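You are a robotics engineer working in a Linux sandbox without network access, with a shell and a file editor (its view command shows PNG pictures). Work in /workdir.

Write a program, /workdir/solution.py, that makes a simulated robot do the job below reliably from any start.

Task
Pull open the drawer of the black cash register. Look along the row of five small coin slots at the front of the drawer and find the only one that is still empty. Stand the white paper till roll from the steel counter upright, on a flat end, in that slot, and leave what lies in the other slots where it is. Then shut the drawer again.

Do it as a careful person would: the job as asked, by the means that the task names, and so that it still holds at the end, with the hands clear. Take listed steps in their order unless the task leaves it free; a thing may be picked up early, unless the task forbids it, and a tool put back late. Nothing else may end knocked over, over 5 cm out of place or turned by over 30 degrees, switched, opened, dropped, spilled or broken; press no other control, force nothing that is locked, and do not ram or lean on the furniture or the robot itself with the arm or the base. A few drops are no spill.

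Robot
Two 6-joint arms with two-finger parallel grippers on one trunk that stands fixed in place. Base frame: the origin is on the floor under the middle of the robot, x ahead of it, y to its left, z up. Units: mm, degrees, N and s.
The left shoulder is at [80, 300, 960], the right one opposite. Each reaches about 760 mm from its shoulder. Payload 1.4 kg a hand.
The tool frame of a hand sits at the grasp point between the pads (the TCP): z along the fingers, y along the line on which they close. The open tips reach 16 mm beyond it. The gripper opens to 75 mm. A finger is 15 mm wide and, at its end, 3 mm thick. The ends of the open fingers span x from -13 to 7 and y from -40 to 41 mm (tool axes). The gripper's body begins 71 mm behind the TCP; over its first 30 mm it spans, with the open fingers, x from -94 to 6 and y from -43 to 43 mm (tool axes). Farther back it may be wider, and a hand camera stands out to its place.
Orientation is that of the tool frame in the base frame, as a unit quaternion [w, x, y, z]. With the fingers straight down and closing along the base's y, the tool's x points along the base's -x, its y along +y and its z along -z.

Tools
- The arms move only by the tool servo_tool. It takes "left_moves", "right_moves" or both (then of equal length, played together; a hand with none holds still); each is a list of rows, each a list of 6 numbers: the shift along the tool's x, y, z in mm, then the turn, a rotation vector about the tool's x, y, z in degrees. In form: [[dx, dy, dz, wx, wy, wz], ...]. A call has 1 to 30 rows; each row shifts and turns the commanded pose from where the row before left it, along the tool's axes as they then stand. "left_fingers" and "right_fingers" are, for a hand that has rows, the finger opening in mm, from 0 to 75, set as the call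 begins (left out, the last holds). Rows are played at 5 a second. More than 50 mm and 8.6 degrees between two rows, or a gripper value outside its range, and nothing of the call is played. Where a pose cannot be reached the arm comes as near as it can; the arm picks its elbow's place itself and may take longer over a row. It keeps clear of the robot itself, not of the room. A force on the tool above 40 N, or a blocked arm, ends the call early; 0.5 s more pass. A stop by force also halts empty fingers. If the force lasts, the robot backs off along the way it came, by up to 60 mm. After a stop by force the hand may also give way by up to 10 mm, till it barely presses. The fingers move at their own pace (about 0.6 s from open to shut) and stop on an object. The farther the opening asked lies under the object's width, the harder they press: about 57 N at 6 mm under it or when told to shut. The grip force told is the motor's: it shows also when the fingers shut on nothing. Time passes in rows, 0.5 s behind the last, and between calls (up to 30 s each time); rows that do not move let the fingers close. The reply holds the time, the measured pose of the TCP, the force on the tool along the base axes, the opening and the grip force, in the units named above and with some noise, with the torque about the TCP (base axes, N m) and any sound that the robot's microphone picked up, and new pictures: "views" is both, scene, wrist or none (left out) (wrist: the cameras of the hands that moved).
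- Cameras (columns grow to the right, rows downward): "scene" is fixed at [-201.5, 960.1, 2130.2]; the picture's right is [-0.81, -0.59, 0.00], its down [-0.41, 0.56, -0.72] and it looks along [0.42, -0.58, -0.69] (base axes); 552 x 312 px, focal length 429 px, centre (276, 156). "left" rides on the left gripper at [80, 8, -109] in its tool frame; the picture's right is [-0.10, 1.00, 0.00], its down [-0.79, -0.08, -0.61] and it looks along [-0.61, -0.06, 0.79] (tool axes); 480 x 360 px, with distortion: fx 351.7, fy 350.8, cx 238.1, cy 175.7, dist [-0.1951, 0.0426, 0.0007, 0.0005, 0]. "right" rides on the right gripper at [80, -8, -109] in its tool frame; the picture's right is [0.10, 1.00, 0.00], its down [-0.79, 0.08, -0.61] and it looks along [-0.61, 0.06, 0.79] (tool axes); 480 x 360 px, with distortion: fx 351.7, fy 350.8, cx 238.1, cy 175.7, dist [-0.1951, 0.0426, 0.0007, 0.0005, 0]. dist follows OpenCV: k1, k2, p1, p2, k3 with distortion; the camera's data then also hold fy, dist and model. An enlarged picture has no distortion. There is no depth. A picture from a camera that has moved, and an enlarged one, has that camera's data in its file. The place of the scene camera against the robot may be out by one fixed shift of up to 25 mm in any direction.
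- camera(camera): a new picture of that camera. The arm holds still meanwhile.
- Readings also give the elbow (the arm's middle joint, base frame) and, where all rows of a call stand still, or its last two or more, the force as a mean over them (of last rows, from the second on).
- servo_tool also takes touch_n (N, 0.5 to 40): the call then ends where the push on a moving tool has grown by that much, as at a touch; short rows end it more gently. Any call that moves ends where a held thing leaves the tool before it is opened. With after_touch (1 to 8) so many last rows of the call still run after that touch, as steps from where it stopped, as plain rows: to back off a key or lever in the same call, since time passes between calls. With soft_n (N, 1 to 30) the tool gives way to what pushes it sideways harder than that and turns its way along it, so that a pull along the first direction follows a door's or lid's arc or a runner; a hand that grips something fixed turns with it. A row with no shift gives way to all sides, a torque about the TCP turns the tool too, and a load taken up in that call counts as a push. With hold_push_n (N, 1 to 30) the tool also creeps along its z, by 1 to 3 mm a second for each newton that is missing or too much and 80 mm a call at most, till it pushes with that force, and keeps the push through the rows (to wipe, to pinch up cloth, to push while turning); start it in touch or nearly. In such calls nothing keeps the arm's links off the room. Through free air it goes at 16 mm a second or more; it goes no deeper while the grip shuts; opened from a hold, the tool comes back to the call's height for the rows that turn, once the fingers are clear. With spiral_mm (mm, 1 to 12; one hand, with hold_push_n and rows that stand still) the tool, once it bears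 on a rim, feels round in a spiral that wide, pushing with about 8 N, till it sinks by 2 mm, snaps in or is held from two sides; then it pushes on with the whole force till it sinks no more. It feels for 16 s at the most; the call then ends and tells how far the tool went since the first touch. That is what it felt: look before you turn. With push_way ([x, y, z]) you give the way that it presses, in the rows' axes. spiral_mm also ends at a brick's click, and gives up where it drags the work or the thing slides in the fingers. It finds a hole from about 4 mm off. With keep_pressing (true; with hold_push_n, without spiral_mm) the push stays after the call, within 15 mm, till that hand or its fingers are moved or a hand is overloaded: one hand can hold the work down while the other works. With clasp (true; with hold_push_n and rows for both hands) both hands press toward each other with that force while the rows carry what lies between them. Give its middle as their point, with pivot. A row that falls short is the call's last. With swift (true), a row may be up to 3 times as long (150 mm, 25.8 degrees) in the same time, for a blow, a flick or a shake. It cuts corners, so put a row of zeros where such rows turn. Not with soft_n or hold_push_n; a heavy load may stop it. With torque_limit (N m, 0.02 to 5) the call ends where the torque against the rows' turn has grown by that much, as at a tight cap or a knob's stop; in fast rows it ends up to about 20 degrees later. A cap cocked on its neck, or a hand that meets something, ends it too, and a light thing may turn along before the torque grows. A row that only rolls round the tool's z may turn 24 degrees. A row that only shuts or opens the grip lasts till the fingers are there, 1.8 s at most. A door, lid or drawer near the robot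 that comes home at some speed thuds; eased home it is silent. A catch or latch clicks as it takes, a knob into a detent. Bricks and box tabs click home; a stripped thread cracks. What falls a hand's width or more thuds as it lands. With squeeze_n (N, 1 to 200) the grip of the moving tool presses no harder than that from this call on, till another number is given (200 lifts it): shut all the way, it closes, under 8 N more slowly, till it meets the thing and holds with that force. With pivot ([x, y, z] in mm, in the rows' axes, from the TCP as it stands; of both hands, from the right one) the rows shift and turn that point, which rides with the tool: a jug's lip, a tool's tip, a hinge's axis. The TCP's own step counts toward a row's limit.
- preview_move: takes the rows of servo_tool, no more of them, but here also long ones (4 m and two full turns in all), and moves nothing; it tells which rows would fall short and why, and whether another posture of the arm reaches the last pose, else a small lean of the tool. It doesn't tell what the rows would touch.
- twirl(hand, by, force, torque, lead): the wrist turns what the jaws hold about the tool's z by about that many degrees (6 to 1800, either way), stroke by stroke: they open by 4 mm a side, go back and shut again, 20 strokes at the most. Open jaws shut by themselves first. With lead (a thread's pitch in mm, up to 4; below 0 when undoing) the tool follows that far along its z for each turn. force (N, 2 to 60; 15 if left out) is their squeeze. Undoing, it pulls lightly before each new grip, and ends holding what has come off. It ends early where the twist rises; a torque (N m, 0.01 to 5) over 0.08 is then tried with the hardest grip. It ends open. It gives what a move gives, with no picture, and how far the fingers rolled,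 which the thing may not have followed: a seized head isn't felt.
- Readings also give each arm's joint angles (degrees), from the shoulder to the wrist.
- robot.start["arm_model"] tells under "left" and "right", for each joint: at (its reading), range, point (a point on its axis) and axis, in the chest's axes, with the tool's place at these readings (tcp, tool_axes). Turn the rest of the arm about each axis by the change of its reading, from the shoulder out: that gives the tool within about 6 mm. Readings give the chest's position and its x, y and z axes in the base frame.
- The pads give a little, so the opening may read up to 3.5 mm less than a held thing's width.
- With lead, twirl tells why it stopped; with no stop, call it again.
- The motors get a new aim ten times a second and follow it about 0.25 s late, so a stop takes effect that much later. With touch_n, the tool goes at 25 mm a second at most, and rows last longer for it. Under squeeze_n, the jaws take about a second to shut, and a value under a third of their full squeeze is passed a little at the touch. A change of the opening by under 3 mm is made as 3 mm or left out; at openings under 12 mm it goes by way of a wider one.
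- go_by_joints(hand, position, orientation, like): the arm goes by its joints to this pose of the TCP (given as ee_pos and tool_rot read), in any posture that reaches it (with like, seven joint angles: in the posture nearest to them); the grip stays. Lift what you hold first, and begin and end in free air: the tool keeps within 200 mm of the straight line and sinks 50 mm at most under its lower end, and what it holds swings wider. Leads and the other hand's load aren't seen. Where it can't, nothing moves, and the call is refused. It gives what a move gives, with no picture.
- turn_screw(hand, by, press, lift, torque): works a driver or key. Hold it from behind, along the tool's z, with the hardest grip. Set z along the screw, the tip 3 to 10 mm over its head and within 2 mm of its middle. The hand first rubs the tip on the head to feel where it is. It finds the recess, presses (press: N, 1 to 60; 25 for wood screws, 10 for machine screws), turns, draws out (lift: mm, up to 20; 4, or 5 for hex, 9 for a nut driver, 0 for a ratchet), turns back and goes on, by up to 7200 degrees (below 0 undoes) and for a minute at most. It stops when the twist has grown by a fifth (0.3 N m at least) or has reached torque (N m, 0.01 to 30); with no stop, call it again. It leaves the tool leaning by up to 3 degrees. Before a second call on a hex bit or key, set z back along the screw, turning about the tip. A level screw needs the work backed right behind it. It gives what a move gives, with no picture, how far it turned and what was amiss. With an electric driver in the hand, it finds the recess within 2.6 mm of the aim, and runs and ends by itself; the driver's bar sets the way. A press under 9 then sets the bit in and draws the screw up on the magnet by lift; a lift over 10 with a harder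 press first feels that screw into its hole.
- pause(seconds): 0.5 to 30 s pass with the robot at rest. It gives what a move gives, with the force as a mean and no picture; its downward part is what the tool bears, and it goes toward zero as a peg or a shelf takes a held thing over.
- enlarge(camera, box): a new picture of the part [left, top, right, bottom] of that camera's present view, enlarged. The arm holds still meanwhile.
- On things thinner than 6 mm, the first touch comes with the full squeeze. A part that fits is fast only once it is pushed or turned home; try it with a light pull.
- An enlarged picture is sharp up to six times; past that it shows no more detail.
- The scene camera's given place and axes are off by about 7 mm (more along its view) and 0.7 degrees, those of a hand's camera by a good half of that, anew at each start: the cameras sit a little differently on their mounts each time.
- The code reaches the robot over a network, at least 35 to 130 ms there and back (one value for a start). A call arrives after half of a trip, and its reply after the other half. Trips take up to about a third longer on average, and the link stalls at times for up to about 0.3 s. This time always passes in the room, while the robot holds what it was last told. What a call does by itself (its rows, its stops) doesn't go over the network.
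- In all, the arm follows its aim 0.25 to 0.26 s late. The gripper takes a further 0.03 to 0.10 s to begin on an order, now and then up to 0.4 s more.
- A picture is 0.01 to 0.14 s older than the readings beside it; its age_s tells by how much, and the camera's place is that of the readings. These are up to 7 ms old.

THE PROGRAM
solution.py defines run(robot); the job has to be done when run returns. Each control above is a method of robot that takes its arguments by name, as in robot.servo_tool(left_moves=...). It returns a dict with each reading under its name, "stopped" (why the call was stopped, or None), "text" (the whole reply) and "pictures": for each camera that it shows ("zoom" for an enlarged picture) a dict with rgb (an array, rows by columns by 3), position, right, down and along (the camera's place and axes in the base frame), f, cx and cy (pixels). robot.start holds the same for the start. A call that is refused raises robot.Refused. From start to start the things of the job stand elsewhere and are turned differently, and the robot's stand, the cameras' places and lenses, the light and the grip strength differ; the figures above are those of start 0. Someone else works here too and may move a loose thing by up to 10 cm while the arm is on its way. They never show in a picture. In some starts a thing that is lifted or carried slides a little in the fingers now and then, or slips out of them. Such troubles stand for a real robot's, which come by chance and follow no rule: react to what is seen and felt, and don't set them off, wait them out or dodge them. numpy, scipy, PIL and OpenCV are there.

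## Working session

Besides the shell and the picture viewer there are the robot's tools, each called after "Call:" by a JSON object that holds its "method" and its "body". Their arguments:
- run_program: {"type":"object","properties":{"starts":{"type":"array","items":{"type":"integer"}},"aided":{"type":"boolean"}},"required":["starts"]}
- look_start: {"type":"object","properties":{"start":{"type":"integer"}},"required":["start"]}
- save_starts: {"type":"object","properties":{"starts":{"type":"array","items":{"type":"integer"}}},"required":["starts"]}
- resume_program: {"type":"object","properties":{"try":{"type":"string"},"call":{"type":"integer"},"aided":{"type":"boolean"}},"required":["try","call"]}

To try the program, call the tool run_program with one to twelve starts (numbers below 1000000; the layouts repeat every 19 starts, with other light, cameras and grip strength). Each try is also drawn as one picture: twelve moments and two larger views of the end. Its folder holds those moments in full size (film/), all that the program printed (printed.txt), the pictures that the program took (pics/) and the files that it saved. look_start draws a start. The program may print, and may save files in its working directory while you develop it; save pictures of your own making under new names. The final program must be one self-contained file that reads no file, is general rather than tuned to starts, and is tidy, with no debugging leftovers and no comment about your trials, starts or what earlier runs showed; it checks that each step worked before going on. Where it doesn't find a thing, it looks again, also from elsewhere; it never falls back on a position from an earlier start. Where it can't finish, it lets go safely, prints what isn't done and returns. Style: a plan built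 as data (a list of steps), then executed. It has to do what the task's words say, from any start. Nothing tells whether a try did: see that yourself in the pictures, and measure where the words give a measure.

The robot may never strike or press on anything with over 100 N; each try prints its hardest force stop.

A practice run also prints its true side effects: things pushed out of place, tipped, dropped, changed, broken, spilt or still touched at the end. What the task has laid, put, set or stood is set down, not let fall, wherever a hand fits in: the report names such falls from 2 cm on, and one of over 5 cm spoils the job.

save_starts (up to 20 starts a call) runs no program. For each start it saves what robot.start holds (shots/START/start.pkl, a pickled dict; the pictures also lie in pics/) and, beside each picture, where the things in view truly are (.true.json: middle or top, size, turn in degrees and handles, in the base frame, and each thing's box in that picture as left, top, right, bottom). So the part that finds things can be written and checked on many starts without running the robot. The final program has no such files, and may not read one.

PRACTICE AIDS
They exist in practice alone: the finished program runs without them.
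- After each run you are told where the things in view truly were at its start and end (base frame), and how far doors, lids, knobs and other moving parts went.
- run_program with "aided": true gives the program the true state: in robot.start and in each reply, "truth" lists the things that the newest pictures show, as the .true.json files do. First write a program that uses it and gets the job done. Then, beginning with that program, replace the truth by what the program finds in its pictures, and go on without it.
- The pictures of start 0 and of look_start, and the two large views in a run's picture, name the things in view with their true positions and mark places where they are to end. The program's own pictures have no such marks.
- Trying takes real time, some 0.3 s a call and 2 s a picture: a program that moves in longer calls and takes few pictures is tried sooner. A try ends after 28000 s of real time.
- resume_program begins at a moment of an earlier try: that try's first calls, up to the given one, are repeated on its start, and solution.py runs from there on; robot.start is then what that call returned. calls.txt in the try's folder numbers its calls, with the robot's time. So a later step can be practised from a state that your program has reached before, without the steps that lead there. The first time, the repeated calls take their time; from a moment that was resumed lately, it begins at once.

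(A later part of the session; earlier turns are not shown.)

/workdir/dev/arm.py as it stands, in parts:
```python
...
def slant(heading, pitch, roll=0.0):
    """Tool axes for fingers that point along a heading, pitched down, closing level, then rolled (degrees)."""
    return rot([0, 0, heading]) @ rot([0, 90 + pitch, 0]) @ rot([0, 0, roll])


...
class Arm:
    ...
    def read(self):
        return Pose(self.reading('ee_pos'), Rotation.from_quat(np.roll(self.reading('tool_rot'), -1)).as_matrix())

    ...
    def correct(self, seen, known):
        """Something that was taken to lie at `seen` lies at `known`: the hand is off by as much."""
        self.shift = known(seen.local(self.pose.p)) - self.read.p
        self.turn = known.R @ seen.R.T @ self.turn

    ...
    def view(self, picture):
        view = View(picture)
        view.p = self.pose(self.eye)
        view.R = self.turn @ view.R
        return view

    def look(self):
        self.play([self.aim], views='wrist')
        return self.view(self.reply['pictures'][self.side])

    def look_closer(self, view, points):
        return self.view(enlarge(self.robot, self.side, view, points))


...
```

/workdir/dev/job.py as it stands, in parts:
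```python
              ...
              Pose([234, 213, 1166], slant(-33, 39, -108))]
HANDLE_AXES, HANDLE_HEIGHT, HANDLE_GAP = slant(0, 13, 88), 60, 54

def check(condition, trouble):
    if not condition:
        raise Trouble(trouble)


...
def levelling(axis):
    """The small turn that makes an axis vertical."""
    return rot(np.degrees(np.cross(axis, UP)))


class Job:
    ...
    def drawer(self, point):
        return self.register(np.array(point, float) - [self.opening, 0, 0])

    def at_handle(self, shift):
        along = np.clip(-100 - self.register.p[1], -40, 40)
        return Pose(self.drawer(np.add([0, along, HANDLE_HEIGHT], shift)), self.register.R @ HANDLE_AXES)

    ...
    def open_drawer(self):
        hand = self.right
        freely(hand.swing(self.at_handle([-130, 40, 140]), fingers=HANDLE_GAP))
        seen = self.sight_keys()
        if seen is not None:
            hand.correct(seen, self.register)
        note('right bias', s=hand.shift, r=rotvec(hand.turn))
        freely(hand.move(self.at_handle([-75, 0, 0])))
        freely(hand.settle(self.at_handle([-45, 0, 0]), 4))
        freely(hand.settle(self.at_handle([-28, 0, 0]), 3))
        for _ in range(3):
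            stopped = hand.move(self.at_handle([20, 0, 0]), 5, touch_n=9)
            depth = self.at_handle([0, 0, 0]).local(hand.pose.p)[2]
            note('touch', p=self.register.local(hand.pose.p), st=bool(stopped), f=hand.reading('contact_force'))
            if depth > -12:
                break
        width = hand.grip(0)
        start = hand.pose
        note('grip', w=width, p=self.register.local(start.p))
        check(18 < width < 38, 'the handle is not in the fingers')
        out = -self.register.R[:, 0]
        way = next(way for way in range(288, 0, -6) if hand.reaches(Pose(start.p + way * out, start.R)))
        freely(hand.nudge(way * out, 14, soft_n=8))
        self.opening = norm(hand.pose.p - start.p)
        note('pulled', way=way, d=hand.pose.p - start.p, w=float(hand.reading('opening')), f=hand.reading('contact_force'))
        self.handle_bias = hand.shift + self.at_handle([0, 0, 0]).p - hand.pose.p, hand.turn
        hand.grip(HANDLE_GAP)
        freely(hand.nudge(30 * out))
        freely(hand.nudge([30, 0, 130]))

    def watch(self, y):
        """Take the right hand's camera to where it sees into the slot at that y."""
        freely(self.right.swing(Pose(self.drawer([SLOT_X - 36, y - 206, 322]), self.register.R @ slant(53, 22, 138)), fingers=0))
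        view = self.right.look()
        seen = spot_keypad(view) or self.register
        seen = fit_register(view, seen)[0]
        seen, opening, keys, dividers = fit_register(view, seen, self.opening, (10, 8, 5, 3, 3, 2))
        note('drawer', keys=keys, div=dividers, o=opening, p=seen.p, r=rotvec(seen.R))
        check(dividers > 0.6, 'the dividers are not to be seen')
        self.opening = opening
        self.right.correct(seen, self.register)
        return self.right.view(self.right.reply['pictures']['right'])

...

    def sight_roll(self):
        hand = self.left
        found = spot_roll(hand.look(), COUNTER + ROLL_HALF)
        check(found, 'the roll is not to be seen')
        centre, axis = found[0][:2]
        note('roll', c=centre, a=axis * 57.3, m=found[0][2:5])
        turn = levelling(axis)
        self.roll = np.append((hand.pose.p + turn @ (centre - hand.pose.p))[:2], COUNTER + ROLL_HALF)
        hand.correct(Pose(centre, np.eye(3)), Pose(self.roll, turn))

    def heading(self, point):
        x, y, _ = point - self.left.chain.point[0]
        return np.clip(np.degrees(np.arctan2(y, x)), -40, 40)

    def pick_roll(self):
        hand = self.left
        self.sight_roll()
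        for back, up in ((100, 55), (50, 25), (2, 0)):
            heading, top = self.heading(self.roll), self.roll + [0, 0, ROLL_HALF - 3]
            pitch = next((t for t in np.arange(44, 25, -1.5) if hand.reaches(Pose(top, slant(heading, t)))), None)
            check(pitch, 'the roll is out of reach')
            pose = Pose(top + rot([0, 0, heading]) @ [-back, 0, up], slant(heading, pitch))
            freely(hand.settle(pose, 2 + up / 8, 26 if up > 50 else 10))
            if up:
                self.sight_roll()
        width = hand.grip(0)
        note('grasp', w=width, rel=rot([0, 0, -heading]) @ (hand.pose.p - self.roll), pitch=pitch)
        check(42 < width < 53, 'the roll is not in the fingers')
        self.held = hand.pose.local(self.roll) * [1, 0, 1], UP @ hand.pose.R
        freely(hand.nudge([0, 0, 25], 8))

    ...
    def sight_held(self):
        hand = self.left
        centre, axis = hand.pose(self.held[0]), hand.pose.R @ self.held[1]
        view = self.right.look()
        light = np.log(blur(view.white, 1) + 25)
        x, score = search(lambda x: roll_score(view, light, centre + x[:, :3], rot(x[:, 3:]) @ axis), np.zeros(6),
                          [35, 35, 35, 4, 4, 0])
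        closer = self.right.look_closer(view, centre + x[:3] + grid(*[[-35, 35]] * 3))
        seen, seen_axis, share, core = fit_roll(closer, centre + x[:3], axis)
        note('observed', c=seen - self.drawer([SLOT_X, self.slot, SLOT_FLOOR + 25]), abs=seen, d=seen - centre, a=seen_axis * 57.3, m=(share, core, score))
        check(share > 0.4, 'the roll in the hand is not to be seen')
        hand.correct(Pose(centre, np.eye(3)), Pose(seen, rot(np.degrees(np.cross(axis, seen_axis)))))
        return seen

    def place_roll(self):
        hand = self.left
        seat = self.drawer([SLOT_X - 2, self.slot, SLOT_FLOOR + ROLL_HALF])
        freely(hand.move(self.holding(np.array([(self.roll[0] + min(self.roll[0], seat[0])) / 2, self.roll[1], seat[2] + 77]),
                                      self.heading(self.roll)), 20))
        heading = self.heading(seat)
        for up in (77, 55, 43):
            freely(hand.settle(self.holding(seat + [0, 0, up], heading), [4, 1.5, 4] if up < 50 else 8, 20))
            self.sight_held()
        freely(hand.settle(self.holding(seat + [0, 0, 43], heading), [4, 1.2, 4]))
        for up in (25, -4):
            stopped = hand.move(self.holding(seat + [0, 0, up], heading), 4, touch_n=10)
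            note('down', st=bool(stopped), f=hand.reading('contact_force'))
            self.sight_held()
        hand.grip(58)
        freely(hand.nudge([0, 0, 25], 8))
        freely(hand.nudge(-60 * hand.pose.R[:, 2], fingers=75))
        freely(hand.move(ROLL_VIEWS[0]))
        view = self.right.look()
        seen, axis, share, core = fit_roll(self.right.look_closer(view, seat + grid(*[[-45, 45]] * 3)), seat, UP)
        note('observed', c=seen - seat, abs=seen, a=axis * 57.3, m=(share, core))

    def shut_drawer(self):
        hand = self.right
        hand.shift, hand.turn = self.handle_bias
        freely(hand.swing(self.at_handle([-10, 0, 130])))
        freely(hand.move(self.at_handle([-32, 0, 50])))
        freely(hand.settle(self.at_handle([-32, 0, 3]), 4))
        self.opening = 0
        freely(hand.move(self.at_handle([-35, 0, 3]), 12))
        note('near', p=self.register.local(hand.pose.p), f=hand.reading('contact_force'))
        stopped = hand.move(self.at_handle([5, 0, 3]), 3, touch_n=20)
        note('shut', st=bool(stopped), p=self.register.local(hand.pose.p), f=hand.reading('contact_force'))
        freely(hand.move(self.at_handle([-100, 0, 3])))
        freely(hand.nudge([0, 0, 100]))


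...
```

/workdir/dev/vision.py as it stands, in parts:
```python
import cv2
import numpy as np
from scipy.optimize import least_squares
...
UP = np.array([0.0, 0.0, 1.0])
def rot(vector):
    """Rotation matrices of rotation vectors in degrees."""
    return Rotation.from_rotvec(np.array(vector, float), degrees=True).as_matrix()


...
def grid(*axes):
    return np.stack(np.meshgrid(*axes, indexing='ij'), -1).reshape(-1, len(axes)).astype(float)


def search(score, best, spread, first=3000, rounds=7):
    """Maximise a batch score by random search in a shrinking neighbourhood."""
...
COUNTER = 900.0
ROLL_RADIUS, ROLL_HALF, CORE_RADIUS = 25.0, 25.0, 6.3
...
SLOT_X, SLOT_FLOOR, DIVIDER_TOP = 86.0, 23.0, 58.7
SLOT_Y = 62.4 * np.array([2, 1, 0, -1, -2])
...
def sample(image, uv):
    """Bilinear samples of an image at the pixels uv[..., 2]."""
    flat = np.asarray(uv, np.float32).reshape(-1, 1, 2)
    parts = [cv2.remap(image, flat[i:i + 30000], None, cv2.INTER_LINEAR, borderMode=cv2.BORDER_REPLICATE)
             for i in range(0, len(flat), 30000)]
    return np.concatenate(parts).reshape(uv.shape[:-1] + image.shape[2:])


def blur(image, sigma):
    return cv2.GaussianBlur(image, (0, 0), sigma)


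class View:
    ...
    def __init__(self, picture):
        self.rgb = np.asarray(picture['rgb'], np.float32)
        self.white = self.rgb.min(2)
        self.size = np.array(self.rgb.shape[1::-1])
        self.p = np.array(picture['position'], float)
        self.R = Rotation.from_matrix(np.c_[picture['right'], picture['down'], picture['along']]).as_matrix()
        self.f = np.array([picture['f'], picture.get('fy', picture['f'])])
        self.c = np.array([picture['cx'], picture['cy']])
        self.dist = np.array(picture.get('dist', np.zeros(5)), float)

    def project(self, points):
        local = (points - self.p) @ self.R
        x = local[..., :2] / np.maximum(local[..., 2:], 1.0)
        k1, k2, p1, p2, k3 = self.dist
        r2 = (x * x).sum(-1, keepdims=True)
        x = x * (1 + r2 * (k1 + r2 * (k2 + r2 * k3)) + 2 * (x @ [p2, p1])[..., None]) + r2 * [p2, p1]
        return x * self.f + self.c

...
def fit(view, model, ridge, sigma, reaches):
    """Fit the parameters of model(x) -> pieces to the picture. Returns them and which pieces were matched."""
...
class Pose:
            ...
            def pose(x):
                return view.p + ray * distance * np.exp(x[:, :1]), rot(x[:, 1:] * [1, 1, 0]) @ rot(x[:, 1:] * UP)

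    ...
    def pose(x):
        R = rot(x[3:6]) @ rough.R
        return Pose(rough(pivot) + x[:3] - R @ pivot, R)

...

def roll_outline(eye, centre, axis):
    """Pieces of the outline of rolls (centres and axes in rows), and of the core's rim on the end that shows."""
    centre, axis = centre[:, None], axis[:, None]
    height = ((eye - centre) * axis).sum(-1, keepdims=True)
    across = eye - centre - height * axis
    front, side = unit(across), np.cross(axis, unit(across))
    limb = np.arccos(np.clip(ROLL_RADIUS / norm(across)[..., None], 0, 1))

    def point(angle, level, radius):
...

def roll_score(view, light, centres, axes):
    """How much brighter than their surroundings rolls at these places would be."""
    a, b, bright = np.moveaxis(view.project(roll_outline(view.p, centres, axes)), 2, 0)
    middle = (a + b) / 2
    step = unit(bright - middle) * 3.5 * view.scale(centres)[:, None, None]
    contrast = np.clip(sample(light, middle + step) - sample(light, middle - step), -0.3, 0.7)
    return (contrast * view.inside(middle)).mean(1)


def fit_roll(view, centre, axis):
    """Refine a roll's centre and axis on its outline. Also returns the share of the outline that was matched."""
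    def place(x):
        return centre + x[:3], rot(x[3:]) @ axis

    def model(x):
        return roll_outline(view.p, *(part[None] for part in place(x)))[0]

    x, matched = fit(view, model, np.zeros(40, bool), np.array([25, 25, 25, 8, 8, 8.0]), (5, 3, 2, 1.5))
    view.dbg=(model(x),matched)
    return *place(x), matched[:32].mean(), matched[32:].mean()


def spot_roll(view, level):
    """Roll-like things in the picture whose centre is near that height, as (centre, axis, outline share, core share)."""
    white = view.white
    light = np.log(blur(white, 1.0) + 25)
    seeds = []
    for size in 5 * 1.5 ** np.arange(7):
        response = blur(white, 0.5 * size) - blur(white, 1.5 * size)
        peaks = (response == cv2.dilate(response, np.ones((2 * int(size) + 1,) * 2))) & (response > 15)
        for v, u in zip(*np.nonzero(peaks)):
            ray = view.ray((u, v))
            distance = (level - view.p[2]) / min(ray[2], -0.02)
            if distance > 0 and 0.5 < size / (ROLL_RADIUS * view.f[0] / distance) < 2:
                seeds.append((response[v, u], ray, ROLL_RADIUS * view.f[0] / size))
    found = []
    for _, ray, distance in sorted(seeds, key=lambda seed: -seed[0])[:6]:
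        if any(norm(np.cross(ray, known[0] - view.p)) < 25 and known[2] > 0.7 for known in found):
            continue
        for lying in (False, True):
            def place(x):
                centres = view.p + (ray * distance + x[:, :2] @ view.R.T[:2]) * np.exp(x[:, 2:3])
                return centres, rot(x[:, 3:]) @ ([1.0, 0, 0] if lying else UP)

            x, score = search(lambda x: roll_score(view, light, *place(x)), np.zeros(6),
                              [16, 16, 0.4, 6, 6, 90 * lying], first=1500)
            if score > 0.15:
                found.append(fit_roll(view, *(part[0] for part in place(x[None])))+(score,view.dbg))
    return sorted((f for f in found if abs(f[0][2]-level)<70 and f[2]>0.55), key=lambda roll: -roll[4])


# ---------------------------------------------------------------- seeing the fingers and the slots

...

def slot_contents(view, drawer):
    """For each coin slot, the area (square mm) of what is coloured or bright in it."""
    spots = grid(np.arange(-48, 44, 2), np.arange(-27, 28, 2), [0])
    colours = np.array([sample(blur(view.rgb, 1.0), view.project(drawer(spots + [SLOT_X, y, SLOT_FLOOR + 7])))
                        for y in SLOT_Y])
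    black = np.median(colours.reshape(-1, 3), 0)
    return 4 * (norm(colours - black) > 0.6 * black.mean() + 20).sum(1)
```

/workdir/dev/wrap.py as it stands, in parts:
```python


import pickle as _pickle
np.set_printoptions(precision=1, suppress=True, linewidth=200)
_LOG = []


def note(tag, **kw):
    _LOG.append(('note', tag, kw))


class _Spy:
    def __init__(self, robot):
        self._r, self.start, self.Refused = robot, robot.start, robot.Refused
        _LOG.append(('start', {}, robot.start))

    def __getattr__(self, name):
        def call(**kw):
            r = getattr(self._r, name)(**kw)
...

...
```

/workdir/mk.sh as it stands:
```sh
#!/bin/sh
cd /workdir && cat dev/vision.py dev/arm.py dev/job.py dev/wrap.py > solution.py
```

View /workdir/tmp/a.png

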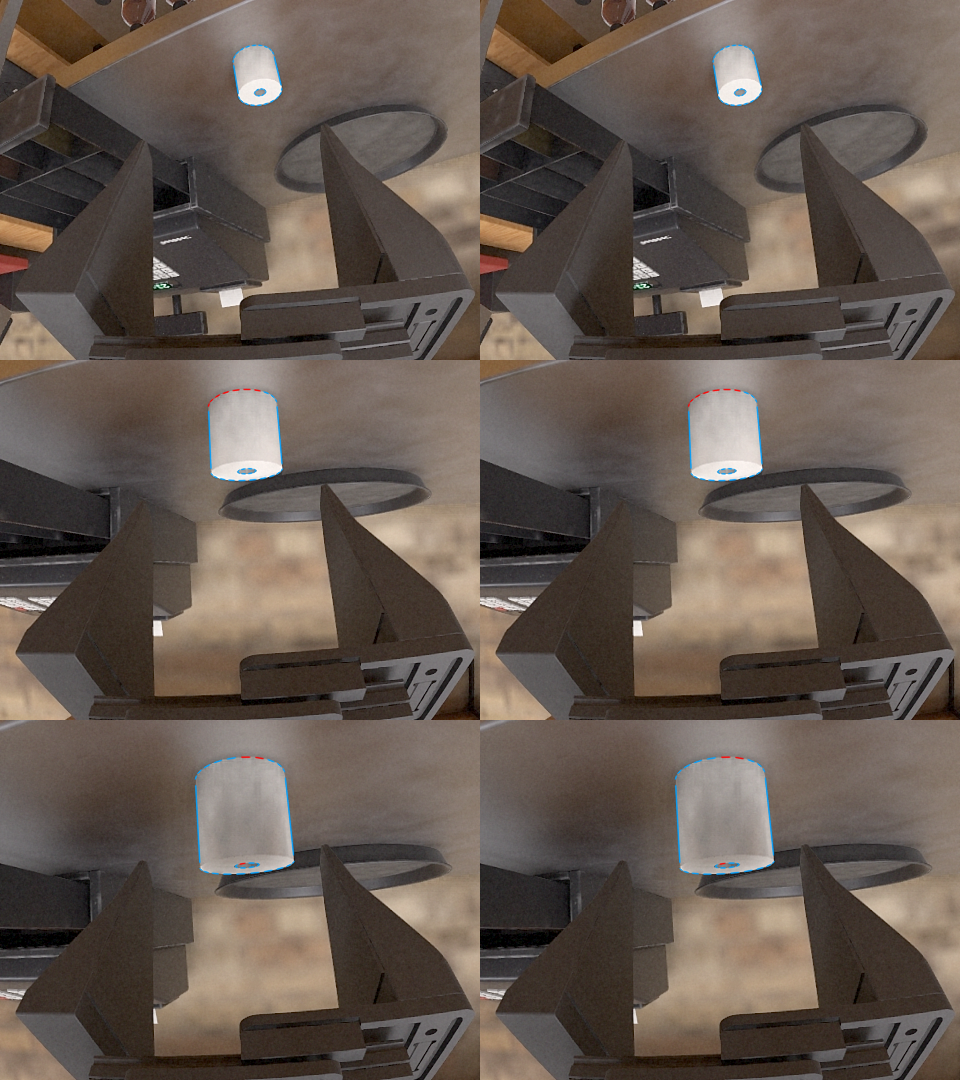

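```bash
cd /workdir && python3 - <<'EOF'
s=open('dev/vision.py').read()
a=s.index('def fit_roll'); b=s.index('# ---------------------------------------------------------------- seeing the fingers')
s=s[:a]+'''def fit_roll(view, centre, axis):
    """Refine a roll's centre and axis on its outline."""
    def place(x):
        return centre + x[:3], rot(x[3:]) @ axis

    def model(x):
        return roll_outline(view.p, *(part[None] for part in place(x)))[0]

    x, matched = fit(view, model, np.zeros(40, bool), np.array([25, 25, 25, 8, 8, 8.0]), (5, 3, 2, 1.5))
    view.dbg=(model(x),matched)
    return Roll(*place(x), matched[:32].mean(), matched[32:].mean(), roll_score(view, *(part[None] for part in place(x)))[0])


def track_roll(view, centre, axis, reach, tilt=5):
    """The roll within that reach and tilt of where it is expected."""
    x, _ = search(lambda x: roll_score(view, centre + x[:, :3], rot(x[:, 3:]) @ axis), np.zeros(6), [reach] * 3 + [tilt] * 3)
    return fit_roll(view, centre + x[:3], rot(x[3:]) @ axis)


def spot_roll(view, level):
    """The most roll-like thing in the picture, standing or lying, whose centre is near that height, or None."""
    seeds = []
    for size in 5 * 1.5 ** np.arange(7):
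        response = blur(view.white, 0.5 * size) - blur(view.white, 1.5 * size)
        peaks = (response == cv2.dilate(response, np.ones((2 * int(size) + 1,) * 2))) & (response > 15)
        for v, u in zip(*np.nonzero(peaks)):
            ray = view.ray((u, v))
            distance = (level - view.p[2]) / min(ray[2], -0.02)
            if distance > 0 and 0.5 < size / (ROLL_RADIUS * view.f[0] / distance) < 2:
                seeds.append((response[v, u], ray, ROLL_RADIUS * view.f[0] / size))
    found = []
    for _, ray, distance in sorted(seeds, key=lambda seed: -seed[0])[:6]:
        for lying in (False, True):
            def place(x):
                centres = view.p + (ray * distance + x[:, :2] @ view.R.T[:2]) * np.exp(x[:, 2:3])
                return centres, rot(x[:, 3:]) @ ([1.0, 0, 0] if lying else UP)

            x, score = search(lambda x: roll_score(view, *place(x)), np.zeros(6), [16, 16, 0.4, 6, 6, 90 * lying], first=1500)
            if score > 0.15:
                found.append(fit_roll(view, *(part[0] for part in place(x[None]))))
    found = [roll for roll in found if abs(roll.centre[2] - level) < 60 and roll.outline > 0.65]
    return max(found, key=lambda roll: roll.outline + 0.3 * roll.core + roll.contrast, default=None)


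'''+s[b:]
s=s.replace('def roll_score(view, light, centres, axes):','def roll_score(view, centres, axes):').replace('sample(light, middle + step) - sample(light, middle - step)','sample(view.light, middle + step) - sample(view.light, middle - step)')
s=s.replace("        self.white = self.rgb.min(2)\n","        self.white = self.rgb.min(2)\n        self.light = np.log(blur(self.white, 1.0) + 25)\n")
s=s.replace("def roll_outline(",'''# A roll as seen: with the shares of its outline and of its core's rim that were matched, and its contrast.
Roll = namedtuple('Roll', 'centre axis outline core contrast')


def roll_outline(''')
s=s.replace('import cv2\n','from collections import namedtuple\n\nimport cv2\n')
a=s.index('def slot_contents')
s=s[:a]+'''def slot_contents(view, drawer):
    """For each coin slot, how much its most striking patch differs in colour from the drawer's black."""
    spots = grid(np.arange(-48, 44, 2), np.arange(-27, 28, 2), [0]).reshape(46, 28, 3)
    colours = np.array([sample(blur(view.rgb, 1.0), view.project(drawer(spots + [SLOT_X, y, SLOT_FLOOR + 7])))
                        for y in SLOT_Y])
    difference = colours - np.median(colours.reshape(-1, 3), 0)
    striking = np.maximum(difference.max(-1), 0) + np.ptp(difference, axis=-1)
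    return np.array([cv2.erode(slot, np.ones((6, 5)), borderValue=0).max() for slot in striking])
'''
open('dev/vision.py','w').write(s)

s=open('dev/job.py').read()
s=s.replace("slant(0, 13, 88), 60, 54","slant(0, 13, 88), 54, 54").replace("[-130, 40, 140]","[-120, 30, 165]")
s=s.replace("[SLOT_X - 36, y - 206, 322]), self.register.R @ slant(53, 22, 138)","[SLOT_X - 47, y - 207, 306]), self.register.R @ slant(56, 20, 142)")
a=s.index('    def sight_roll'); b=s.index('    def heading')
s=s[:a]+'''    def sight_roll(self, near):
        hand = self.left
        seen = track_roll(hand.look(), self.roll, UP, 25) if near else spot_roll(hand.look(), COUNTER + ROLL_HALF)
        check(seen, 'the roll is not to be seen')
        note('roll', c=seen.centre, a=seen.axis * 57.3, m=tuple(seen[2:]))
        check(seen.outline > 0.6, 'the roll is not to be seen')
        turn = levelling(seen.axis)
        self.roll = np.append((hand.pose.p + turn @ (seen.centre - hand.pose.p))[:2], COUNTER + ROLL_HALF)
        hand.correct(Pose(seen.centre, np.eye(3)), Pose(self.roll, turn))

'''+s[b:]
s=s.replace("        self.sight_roll()\n        for","        self.sight_roll(False)\n        for").replace("self.sight_roll()","self.sight_roll(True)")
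a=s.index('        light = np.log(blur(view.white, 1) + 25)'); b=s.index('    def place_roll')
s=s[:a]+'''        seen = track_roll(view, centre, axis, 35)
        seen = fit_roll(self.right.look_closer(view, seen.centre + grid(*[[-35, 35]] * 3)), seen.centre, seen.axis)
        note('observed', c=seen.centre - self.drawer([SLOT_X, self.slot, SLOT_FLOOR + 25]), abs=seen.centre, d=seen.centre - centre, a=seen.axis * 57.3, m=tuple(seen[2:]))
        check(seen.outline > 0.4, 'the roll in the hand is not to be seen')
        hand.correct(Pose(centre, np.eye(3)), Pose(seen.centre, rot(np.degrees(np.cross(axis, seen.axis)))))
        return seen

'''+s[b:]
s=s.replace("seen, axis, share, core = fit_roll(self.right.look_closer(view, seat + grid(*[[-45, 45]] * 3)), seat, UP)","seen = fit_roll(self.right.look_closer(view, seat + grid(*[[-45, 45]] * 3)), seat, UP)").replace("c=seen - seat, abs=seen, a=axis * 57.3, m=(share, core)","c=seen.centre - seat, abs=seen.centre, a=seen.axis * 57.3, m=tuple(seen[2:])")
s=s.replace("at_handle([-32, 0, 3])","at_handle([-32, 0, 6])").replace(", 0, 3])",", 0, 6])")
s=s.replace("self.handle_bias = hand.shift + self.at_handle([0, 0, 0]).p - hand.pose.p","self.handle_bias = hand.shift + self.at_handle([0, 0, 6]).p - hand.pose.p")
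open('dev/job.py','w').write(s)
EOF
./mk.sh
```

```text
(no output)
```

Call:
{"method": "run_program", "body": {"starts": [2,5,17], "aided": true}}

```text
start 2: the program ran to its end; ended at 107 s after 61 calls; force stops 0; side effects: till roll was let fall 2 cm into its place; picture: runs/017_start2/film.png
truly, at the start (base frame, mm): cash register cash drawer middle [875.0, -100.0, 936.0], slid to 0.0 (shut 0.0, open 300.0); till roll middle [518.0, 290.0, 925.0], turned 67.0 degrees
truly, at the end (base frame, mm): cash register cash drawer middle [875.0, -100.0, 936.0], slid to -0.0 (shut 0.0, open 300.0); till roll middle [795.0, -36.0, 948.0], turned 30.0 degrees; beer token middle [776.0, -100.0, 926.0], turned 0.0 degrees; cash register cash key middle [827.0, -219.0, 1054.0], slid to -0.0 (shut 0.0, open 2.0); cash register one key middle [850.0, -75.0, 1061.0], slid to -0.0 (shut 0.0, open 2.0); beer token middle [776.0, 25.0, 926.0], turned 0.0 degrees; cash register five key middle [873.0, -99.0, 1068.0], slid to -0.0 (shut 0.0, open 2.0); cash register void key middle [896.0, -219.0, 1076.0], slid to -0.0 (shut 0.0, open 2.0)
truly, parts that move: cash register cash drawer slides from 0 (shut) to 300 (open) mm: 0 at the start, 0 to 287 on the way, -0 at the end; cash register cash key slides from 0 (shut) to 2 (open) mm: -0 at the start, -0 to -0 on the way, -0 at the end; cash register one key slides from 0 (shut) to 2 (open) mm: -0 at the start, -0 to -0 on the way, -0 at the end; cash register five key slides from 0 (shut) to 2 (open) mm: -0 at the start, -0 to -0 on the way, -0 at the end; cash register void key slides from 0 (shut) to 2 (open) mm: -0 at the start, -0 to -0 on the way, -0 at the end

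start 5: the program ran to its end; ended at 104 s after 63 calls; force stops 0; side effects: none; picture: runs/017_start5/film.png
truly, at the start (base frame, mm): cash register cash drawer middle [825.0, -100.0, 936.0], slid to 0.0 (shut 0.0, open 300.0); till roll middle [526.0, 261.0, 925.0], turned 49.0 degrees
truly, at the end (base frame, mm): cash register cash drawer middle [825.0, -100.0, 936.0], slid to -0.0 (shut 0.0, open 300.0); till roll middle [748.0, -37.0, 948.0], turned 16.0 degrees; cash register one key middle [800.0, -75.0, 1061.0], slid to -0.0 (shut 0.0, open 2.0); beer token middle [765.0, -100.0, 926.0], turned 0.0 degrees; cash register cash key middle [777.0, -219.0, 1054.0], slid to -0.0 (shut 0.0, open 2.0); cash register five key middle [823.0, -99.0, 1068.0], slid to -0.0 (shut 0.0, open 2.0); beer token middle [765.0, 25.0, 926.0], turned -1.0 degrees; cash register void key middle [846.0, -219.0, 1076.0], slid to -0.0 (shut 0.0, open 2.0)
truly, parts that move: cash register cash drawer slides from 0 (shut) to 300 (open) mm: 0 at the start, 0 to 287.9 on the way, -0 at the end; cash register cash key slides from 0 (shut) to 2 (open) mm: -0 at the start, -0 to -0 on the way, -0 at the end; cash register void key slides from 0 (shut) to 2 (open) mm: -0 at the start, -0 to -0 on the way, -0 at the end; cash register one key slides from 0 (shut) to 2 (open) mm: -0 at the start, -0 to -0 on the way, -0 at the end; cash register five key slides from 0 (shut) to 2 (open) mm: -0 at the start, -0 to -0 on the way, -0 at the end

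start 17: the program ran to its end; ended at 27 s after 16 calls; force stops 1, the hardest at 40 N; side effects: none; picture: runs/017_start17/film.png
truly, at the start (base frame, mm): cash register cash drawer middle [925.0, -100.0, 936.0], slid to 0.0 (shut 0.0, open 300.0); till roll middle [569.0, 252.0, 925.0], turned -3.0 degrees
truly, at the end (base frame, mm): cash register cash drawer middle [925.0, -100.0, 936.0], slid to 0.0 (shut 0.0, open 300.0); till roll middle [569.0, 252.0, 925.0], turned -3.0 degrees; cash register one key middle [900.0, -75.0, 1061.0], slid to -0.0 (shut 0.0, open 2.0); cash register cash key middle [877.0, -219.0, 1054.0], slid to -0.0 (shut 0.0, open 2.0); cash register five key middle [923.0, -99.0, 1068.0], slid to -0.0 (shut 0.0, open 2.0); cash register void key middle [946.0, -219.0, 1076.0], slid to -0.0 (shut 0.0, open 2.0)
truly, parts that move: cash register cash drawer slides from 0 (shut) to 300 (open) mm: 0 at the start, 0 to 0.1 on the way, 0 at the end; cash register cash key slides from 0 (shut) to 2 (open) mm: -0 at the start, -0 to -0 on the way, -0 at the end; cash register one key slides from 0 (shut) to 2 (open) mm: -0 at the start, -0 to -0 on the way, -0 at the end; cash register five key slides from 0 (shut) to 2 (open) mm: -0 at the start, -0 to -0 on the way, -0 at the end; cash register void key slides from 0 (shut) to 2 (open) mm: -0 at the start, -0 to -0 on the way, -0 at the end
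open_drawer the handle is not in the fingers
```

```bash
cd /workdir && python3 dev/notes.py -c '017_start17' | cut -c1-220; python3 dev/notes.py -c '017_start2' | cut -c1-220;  python3 dev/notes.py '017_start5' | cut -c1-220
```

```text
== 017_start17
1 left 7 2.2 [384.6, 299.3, 1051.1] [-0.6, -1.3, -3.2] 75.0 [0, 2, 0, 86, 69, 90, 0] None
2 right 7 4.5 [386.6, -299.5, 1045.9] [-0.2, -0.2, -2.0] 75.0 [0, 3, 0, 87, 68, 90, 0] None
3 left 6 6.3 [324.3, 294.0, 1131.3] [-0.6, 1.2, -2.8] 75.0 [1, -10, 0, 80, 81, 85, -20] None
4 right 27 12.5 [479.9, -295.9, 1286.6] [4.3, -3.9, 4.3] 75.0 [-23, 10, 0, 66, 46, 26, 101] None
5 right 1 13.3 [480.1, -296.0, 1286.3] [1.7, -0.6, 1.5] 75.0 [-23, 10, 0, 66, 46, 26, 101] None
  [6] keys share=0.90 p=[ 772.7 -106.6  936.3] r=[-0.1 -5.3  0.3] 
7 right 14 17.2 [613.9, -72.7, 1127.3] [-0.9, -1.0, 2.2] 54.0 [25, 20, 0, 94, -15, 115, 92] None
8 right 1 18.0 [613.8, -72.6, 1127.3] [0.5, -0.9, 2.1] 54.0 [25, 20, 0, 94, -15, 115, 92] None
  [9] keys share=0.91 p=[776.  -84.3 917.4] r=[ 4.9 -0.7  0.9] 
  [9] right bias s=[ 32.6  -4.6 -28.8] r=[-4.8  5.9 -0.8] 
10 right 6 20.6 [667.8, -94.6, 986.6] [-8.2, -2.3, 2.5] 54.0 [19, 41, 0, 99, -43, 107, 95] None
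11 right 3 21.8 [694.6, -95.7, 982.6] [-8.6, -2.9, 1.4] 54.0 [18, 46, 0, 90, -39, 106, 95] None
12 right 2 22.8 [712.4, -95.8, 983.5] [-6.3, -1.4, -0.8] 54.0 [18, 49, 0, 84, -36, 106, 94] None
13 right 10 24.0 [716.9, -94.2, 982.5] [3.1, 1.8, -0.4] 54.1 [18, 50, 0, 82, -35, 106, 94] stopped in row 3 (right hand): the force on the tool changed by as much as was asked; the commanded pose now lies on the row's li
  [13] touch p=[-23.1   7.9  53.7] st=True f=[ 3.1  1.8 -0.4] 
14 right 9 25.1 [717.8, -93.9, 982.8] [2.7, 1.4, 0.2] 54.0 [18, 50, 0, 82, -35, 106, 94] stopped in row 2 (right hand): the force on the tool changed by as much as was asked; the commanded pose now lies on the row's line
  [14] touch p=[-22.2   8.2  54. ] st=True f=[2.7 1.4 0.2] 
15 right 9 26.2 [719.3, -93.8, 982.8] [3.4, 1.7, -0.6] 54.1 [18, 50, 0, 82, -35, 106, 94] stopped in row 2 (right hand): the force on the tool changed by as much as was asked; the commanded pose now lies on the row's lin
  [15] touch p=[-20.7   8.3  54. ] st=True f=[ 3.4  1.7 -0.6] 
16 right 4 27.4 [719.1, -92.5, 1009.2] [1.6, 0.5, -0.3] 0.0 [18, 50, 0, 82, -39, 106, 95] stopped in row 2 (right hand): the force on the tool passed its limit at 40 N (the readings are from after the stop); the commande
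  [16] grip w=0.00 p=[-20.9   9.6  80.4] 
== 017_start2
1 left 7 2.5 [295.1, 298.4, 1048.2] [2.7, 0.3, 0.3] 74.9 [0, -17, 0, 104, 71, 90, 0] None
2 right 7 4.8 [387.9, -303.6, 1046.3] [-0.5, 0.3, -2.3] 74.9 [-1, 3, 0, 87, 68, 90, -1] None
3 left 6 6.7 [328.5, 296.1, 1124.5] [-0.5, -0.7, -0.6] 74.9 [1, -9, 0, 80, 80, 85, -20] None
4 right 27 12.8 [478.6, -294.9, 1286.0] [-0.8, 0.0, -0.3] 74.9 [-23, 10, 0, 67, 46, 25, 102] None
5 right 1 13.6 [478.7, -294.9, 1286.0] [-0.7, 1.6, -0.4] 74.9 [-23, 10, 0, 67, 46, 25, 102] None
  [6] keys share=0.88 p=[706.6 -92.9 898.5] r=[ 0.9  0.4 -0.7] 
7 right 14 17.7 [586.8, -76.3, 1115.1] [0.7, 0.3, 1.8] 54.1 [26, 15, 0, 98, -8, 116, 96] None
8 right 1 18.5 [586.7, -76.2, 1115.0] [-0.4, 0.1, 1.8] 54.1 [26, 15, 0, 98, -8, 116, 96] None
  [9] keys share=0.85 p=[709.5 -85.3 911.9] r=[ 2.9 -2.  -0.1] 
  [9] right bias s=[ 2.1 10.2 -5.3] r=[-3.8  1.7 -0.5] 
10 right 7 21.3 [626.7, -108.7, 958.2] [-1.2, -0.9, 2.7] 54.1 [20, 35, 0, 111, -44, 109, 95] None
11 right 3 22.6 [661.7, -110.7, 964.8] [-6.6, -1.4, 1.2] 54.1 [18, 40, 0, 102, -41, 107, 96] None
12 right 1 23.4 [659.1, -109.9, 959.9] [3.2, -0.2, -0.4] 54.1 [18, 40, 0, 102, -41, 108, 95] None
13 right 2 24.5 [677.5, -109.8, 958.9] [-3.3, -0.8, -0.3] 54.1 [17, 43, 0, 96, -37, 106, 96] None
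14 right 10 26.8 [705.3, -108.3, 959.4] [1.1, 0.8, 0.1] 54.1 [17, 48, 0, 87, -33, 106, 95] stopped in row 8 (right hand): the force on the tool changed by as much as was asked; the commanded pose now lies on the row's li
  [14] touch p=[ 0.9 -5.2 54.1] st=True f=[1.1 0.8 0.1] 
15 right 4 28.7 [707.5, -107.7, 970.5] [-0.2, 0.3, 0.2] 27.7 [17, 48, 0, 87, -35, 106, 96] None
  [15] grip w=27.70 p=[ 3.1 -4.6 65.2] 
16 right 21 33.6 [419.2, -107.4, 969.1] [4.2, 0.5, -2.9] 27.1 [37, 5, 0, 158, -63, 125, 100] None
  [16] pulled way=288 d=[-288.3    0.3   -1.4] w=27.10 f=[ 4.2  0.5 -2.9] {'dr': 287.0, 'roll': ([518.0, 290.0, 925.0], 0)}
17 right 4 35.7 [419.4, -107.7, 968.0] [0.5, -0.6, 0.0] 54.1 [37, 5, 0, 158, -63, 125, 100] None
18 right 2 36.8 [384.4, -110.0, 961.4] [4.0, 1.7, -1.8] 54.1 [42, -1, 0, 164, -59, 131, 100] None
19 right 7 38.9 [419.9, -101.5, 1095.8] [-0.8, -0.2, -3.2] 54.1 [38, -19, 0, 139, -18, 126, 99] None
20 right 17 43.0 [457.7, -243.0, 1209.0] [-2.8, 4.0, -2.9] 0.0 [-17, 4, 0, 86, 45, 25, 99] None
21 right 1 43.8 [457.7, -243.0, 1209.1] [-1.9, 2.0, -2.4] 0.0 [-17, 4, 0, 86, 45, 25, 99] None
  [21] drawer keys=0.85 div=1.00 o=285.14 p=[ 696.3 -110.2  876.7] r=[-3.   2.8 -1.3] 
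  [21] contents c=[159.2  45.2 196.3 103.9 129.6] 
22 left 1 45.0 [328.7, 296.1, 1124.9] [-0.7, -0.4, -0.4] 74.9 [1, -9, 0, 80, 80, 85, -20] None
  [22] roll c=[519.  290.  919.3] a=[-0.2 -0.2 57.3] m=(1.00,1.00,0.62) 
23 left 7 49.8 [417.9, 294.5, 994.4] [2.7, 1.2, 3.3] 74.9 [1, -12, 0, 122, 24, 91, 0] None
24 left 1 50.6 [417.8, 294.5, 994.2] [2.0, 0.6, 1.9] 74.9 [1, -12, 0, 122, 24, 90, 0] None
  [24] roll c=[521.3 289.8 925.4] a=[ 0.5 -0.1 57.3] m=(1.00,1.00,0.56) 
25 left 7 53.0 [472.9, 288.8, 969.2] [-6.6, 1.2, -2.1] 74.9 [2, 1, 0, 115, 18, 90, 0] None
26 left 1 53.8 [472.9, 288.9, 969.3] [-4.2, 0.5, -1.2] 74.9 [2, 1, 0, 115, 18, 90, 0] None
  [26] roll c=[522.1 288.9 926.2] a=[-0.2  0.  57.3] m=(1.00,0.50,0.51) 
27 left 6 55.9 [518.4, 291.3, 942.8] [-6.1, -1.0, -1.7] 74.9 [1, 12, 0, 109, 13, 90, 0] None
28 left 1 56.8 [519.8, 287.1, 943.5] [-7.5, -0.2, -2.2] 74.9 [2, 12, 0, 109, 13, 90, 0] None
29 left 4 58.6 [519.9, 286.8, 943.7] [-3.8, 0.0, 0.8] 45.5 [2, 12, 0, 109, 13, 90, 0] None
  [29] grasp w=45.50 rel=[-1.9 -2.2 22.6] pitch=44.00 
30 left 4 60.1 [517.5, 286.2, 966.6] [-0.4, 0.9, -3.7] 45.5 [2, 11, 0, 104, 19, 90, 0] None
  [30] lean t=0.00 
31 left 4 61.6 [512.4, 293.6, 1043.2] [-4.0, 0.6, -6.5] 45.5 [1, 8, 0, 91, 35, 90, 0] None
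  [31] lean t=0.00 
32 left 17 65.7 [500.9, -30.3, 1041.5] [-8.5, 6.1, -6.1] 45.5 [37, 33, 0, 57, 44, 90, 0] None
33 right 1 66.6 [457.9, -243.5, 1210.0] [-1.9, 1.4, -0.7] 0.0 [-17, 5, 0, 86, 45, 25, 99] None
  [34] observed c=[-7.3  4.2 75.1] abs=[ 500.8  -24.1 1023.1] d=[-1.5  7.4  0.3] a=[-0.6 -1.6 57.3] m=(0.72,0.00,0.40) {'dr': 286.2, 'roll': ([499.0, -31.0, 1022.0], 0)}
  [34] lean t=0.00 
35 left 2 68.2 [508.9, -32.0, 1019.4] [3.3, -3.4, 3.3] 45.5 [36, 34, 0, 61, 39, 89, 1] None
36 right 1 69.1 [457.9, -243.5, 1210.1] [-1.0, 2.3, -1.1] 0.0 [-17, 5, 0, 86, 45, 25, 99] None
  [37] observed c=[-1.9  1.5 52.5] abs=[ 506.3  -26.8 1000.5] d=[-2.1 -0.5 -0.5] a=[ 0.8  0.3 57.3] m=(0.69,0.00,0.40) {'dr': 286.2, 'roll': ([504.0, -35.0, 999.0], 2)}
  [37] lean t=0.00 
38 left 1 70.5 [508.8, -32.3, 1006.6] [5.4, -2.4, 0.2] 45.5 [36, 34, 0, 65, 36, 90, 1] None
39 right 1 71.4 [457.9, -243.6, 1210.1] [-2.1, 1.0, -2.1] 0.0 [-17, 5, 0, 86, 45, 25, 99] None
  [40] observed c=[-0.3  2.9 39.3] abs=[507.8 -25.3 987.3] d=[ 1.4  1.5 -0.3] a=[ 0.2 -0.7 57.3] m=(0.72,0.00,0.40) {'dr': 286.2, 'roll': ([506.0, -33.0, 986.0], 1)}
  [40] lean t=0.00 
41 left 1 72.8 [506.3, -36.3, 1012.7] [2.3, -1.4, 0.6] 45.5 [36, 33, 0, 65, 36, 89, 1] None
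42 left 1 73.7 [508.0, -34.9, 1010.6] [1.4, -1.0, 0.6] 45.5 [36, 33, 0, 65, 35, 89, 1] None
  [42] lean t=0.00 
43 left 5 75.1 [505.3, -32.6, 1000.0] [1.7, -0.5, -0.4] 45.5 [36, 33, 0, 67, 35, 89, 1] stopped in row 4 (left hand): the force on the tool changed by as much as was asked; the commanded pose now lies on the row's line, 
  [43] down st=True f=[ 1.7 -0.5 -0.4] 
44 right 1 76.0 [457.9, -243.3, 1210.2] [0.7, 0.6, 0.6] 0.0 [-17, 5, 0, 86, 45, 25, 99] None
  [45] observed c=[-5.3  1.4 33.3] abs=[502.8 -26.8 981.3] d=[-1.3 -1.1  0.5] a=[ 0.4 -1.2 57.3] m=(0.72,0.00,0.38) {'dr': 286.2, 'roll': ([501.0, -35.0, 979.0], 2)}
  [45] lean t=0.00 
46 left 10 77.8 [505.2, -33.3, 995.7] [-0.2, 0.0, -0.7] 45.5 [36, 33, 0, 68, 34, 89, 1] stopped in row 3 (left hand): the force on the tool changed by as much as was asked; the commanded pose now lies on the row's line, 
  [46] down st=True f=[-0.2  0.  -0.7] 
47 right 1 78.8 [458.0, -243.1, 1210.4] [1.2, 0.5, 0.1] 0.0 [-17, 5, 0, 86, 45, 25, 99] None
  [48] observed c=[-4.3 -0.5 24.3] abs=[503.8 -28.8 972.3] d=[ 1.1 -1.1 -4.7] a=[ 0.2 -0.8 57.3] m=(0.66,0.00,0.39) {'dr': 286.2, 'roll': ([502.0, -37.0, 970.0], 2)}
49 left 4 81.4 [504.7, -33.2, 989.2] [0.0, -1.3, 0.7] 57.8 [36, 33, 0, 69, 32, 89, 2] None
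50 left 4 82.9 [507.0, -34.1, 1017.4] [-7.3, 4.1, -5.1] 57.8 [36, 33, 0, 63, 37, 88, 2] None
51 left 4 84.5 [470.0, -7.1, 1064.6] [6.4, -5.4, 3.6] 74.6 [36, 22, 0, 69, 41, 88, 1] None
52 left 13 87.8 [322.6, 293.1, 1126.7] [0.5, -0.5, -0.5] 74.6 [-1, -10, 0, 81, 81, 81, -19] None
53 right 1 88.6 [458.0, -243.1, 1210.3] [-1.2, -0.3, 0.2] 0.0 [-17, 5, 0, 86, 45, 25, 99] None
  [54] observed c=[-4.1  1.3  1. ] abs=[502. -27. 949.] a=[-0.1 -1.  57.3] m=(0.53,1.00,0.47) {'dr': 286.2, 'roll': ([500.0, -36.0, 948.0], 0)}
55 right 16 92.8 [409.4, -108.9, 1084.2] [3.6, 1.7, 2.4] 0.0 [37, -22, 0, 143, -18, 125, 101] None
56 right 3 94.3 [390.9, -109.4, 1007.4] [1.5, -1.7, 4.1] 0.0 [41, -15, 0, 157, -37, 129, 101] None
57 right 4 95.8 [390.3, -108.4, 969.0] [0.5, -0.5, 3.2] 0.0 [41, -4, 0, 161, -52, 130, 102] None
58 right 24 101.3 [673.7, -111.4, 972.6] [-5.0, -1.7, 0.7] 0.0 [17, 41, 0, 98, -38, 105, 94] None
  [58] near p=[-33.8  -8.2  63.5] f=[-5.  -1.7  0.7] 
59 right 13 103.4 [685.5, -112.7, 976.2] [-2.4, -0.6, 0.3] 0.0 [17, 42, 0, 94, -35, 106, 94] stopped in row 7 (right hand): the force on the tool changed by as much as was asked; the commanded pose now lies on the row's 
  [59] shut st=True p=[-22.   -9.3  67.1] f=[-2.4 -0.6  0.3] 
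60 right 4 104.8 [607.3, -110.1, 965.3] [5.3, 2.3, -1.7] 0.0 [21, 31, 0, 116, -45, 110, 96] None
61 right 5 106.5 [607.3, -110.7, 1070.1] [1.2, 0.0, -3.4] 0.0 [20, 19, 0, 107, -24, 110, 96] None
== 017_start5
  [6] keys share=0.91 p=[ 673.4 -114.7  907. ] r=[-2.2 -3.7 -0.1] 
  [9] keys share=0.91 p=[ 669.4 -100.1  911.9] r=[ 4.3  0.3 -0.4] 
  [9] right bias s=[ 27.7 -14.8 -17.7] r=[-2.1  3.4  0.3] 
13 right 10 24.7 [647.1, -84.3, 972.8] [-0.8, 0.3, -0.2] 53.9 [22, 38, 0, 103, -41, 112, 94] stopped in row 9 (right hand): the force on the tool changed by as much as was asked; the commanded pose now lies on the row's 
  [13] touch p=[ 1.4 15.6 55.1] st=True f=[-0.8  0.3 -0.2] 
  [14] grip w=27.90 p=[ 2.8 16.  63.3] 
  [15] pulled way=288 d=[-289.2    0.9   -2.7] w=27.00 f=[ 3.5  5.5 -4.5] {'dr': 287.9, 'roll': ([526.0, 261.0, 925.0], 0)}
  [20] drawer keys=0.93 div=0.93 o=287.88 p=[ 673.9 -135.6  875.4] r=[-4.1  0.3  0.3] 
  [20] contents c=[220.   50.7 242.  142.6 165.6] 
  [21] roll c=[531.7 254.  927.6] a=[-1.2 -0.1 57.3] m=(0.97,1.00,0.61) 
  [24] roll c=[529.8 257.2 929.3] a=[ 0.  -0.7 57.3] m=(0.84,1.00,0.54) 
  [26] roll c=[530. 260. 925.] a=[ 0.1  0.1 57.3] m=(0.94,1.00,0.52) 
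  [32] grasp w=48.40 rel=[-2.7 -0.1 22. ] pitch=44.00 
  [33] lean t=0.00 
  [34] lean t=0.00 
  [37] observed c=[14.8 -8.5 71.1] abs=[ 486.4  -60.6 1019.1] d=[15.5 -8.6 -2.1] a=[-0.6 -1.9 57.3] m=(0.72,0.00,0.40) {'dr': 287.9, 'roll': ([468.0, -46.0, 1020.0], 1)}
  [37] lean t=0.00 
  [40] observed c=[-2.8  0.1 52.7] abs=[ 468.8  -52.  1000.7] d=[-0.1 -0.1 -1.5] a=[ 0.8 -0.4 57.3] m=(0.72,0.00,0.41) {'dr': 287.9, 'roll': ([450.0, -37.0, 1002.0], 1)}
  [40] lean t=0.00 
  [43] observed c=[-2.8  1.2 43.2] abs=[468.8 -50.8 991.2] d=[-0.3 -0.3  0.1] a=[-0.1 -0.  57.3] m=(0.72,0.00,0.42) {'dr': 287.9, 'roll': ([450.0, -36.0, 992.0], 1)}
  [43] lean t=0.00 
  [44] lean t=0.00 
  [45] down st=False f=[ 3.  -3.4  2.3] 
  [47] observed c=[-2.5  0.5 21.5] abs=[469.1 -51.6 969.5] d=[0.  0.3 0.3] a=[-0.2 -0.9 57.3] m=(0.66,0.00,0.40) {'dr': 287.9, 'roll': ([451.0, -37.0, 970.0], 1)}
  [47] lean t=0.00 
  [48] down st=False f=[-0.5  1.   2.8] 
  [50] observed c=[ 0.7 -0.4 -0.3] abs=[472.3 -52.5 947.7] d=[-0.3 -0.5  0.9] a=[-0.3  0.3 57.3] m=(0.41,0.00,0.29) {'dr': 286.9, 'roll': ([454.0, -38.0, 948.0], 1)}
  [56] observed c=[ 3.5  0.9 -1.1] abs=[473.1 -51.1 946.9] a=[-0.4 -0.8 57.3] m=(0.56,0.88,0.57) {'dr': 286.5, 'roll': ([454.0, -37.0, 948.0], 0)}
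  [60] near p=[-33.4  15.   63.6] f=[-5.8 -1.4  0.8] 
61 right 13 100.6 [627.6, -83.2, 981.7] [-1.2, -0.1, -0.2] 0.0 [23, 34, 0, 108, -43, 113, 94] stopped in row 8 (right hand): the force on the tool changed by as much as was asked; the commanded pose now lies on the row's
  [61] shut st=True p=[-20.9  14.9  63.4] f=[-1.2 -0.1 -0.2] 
```

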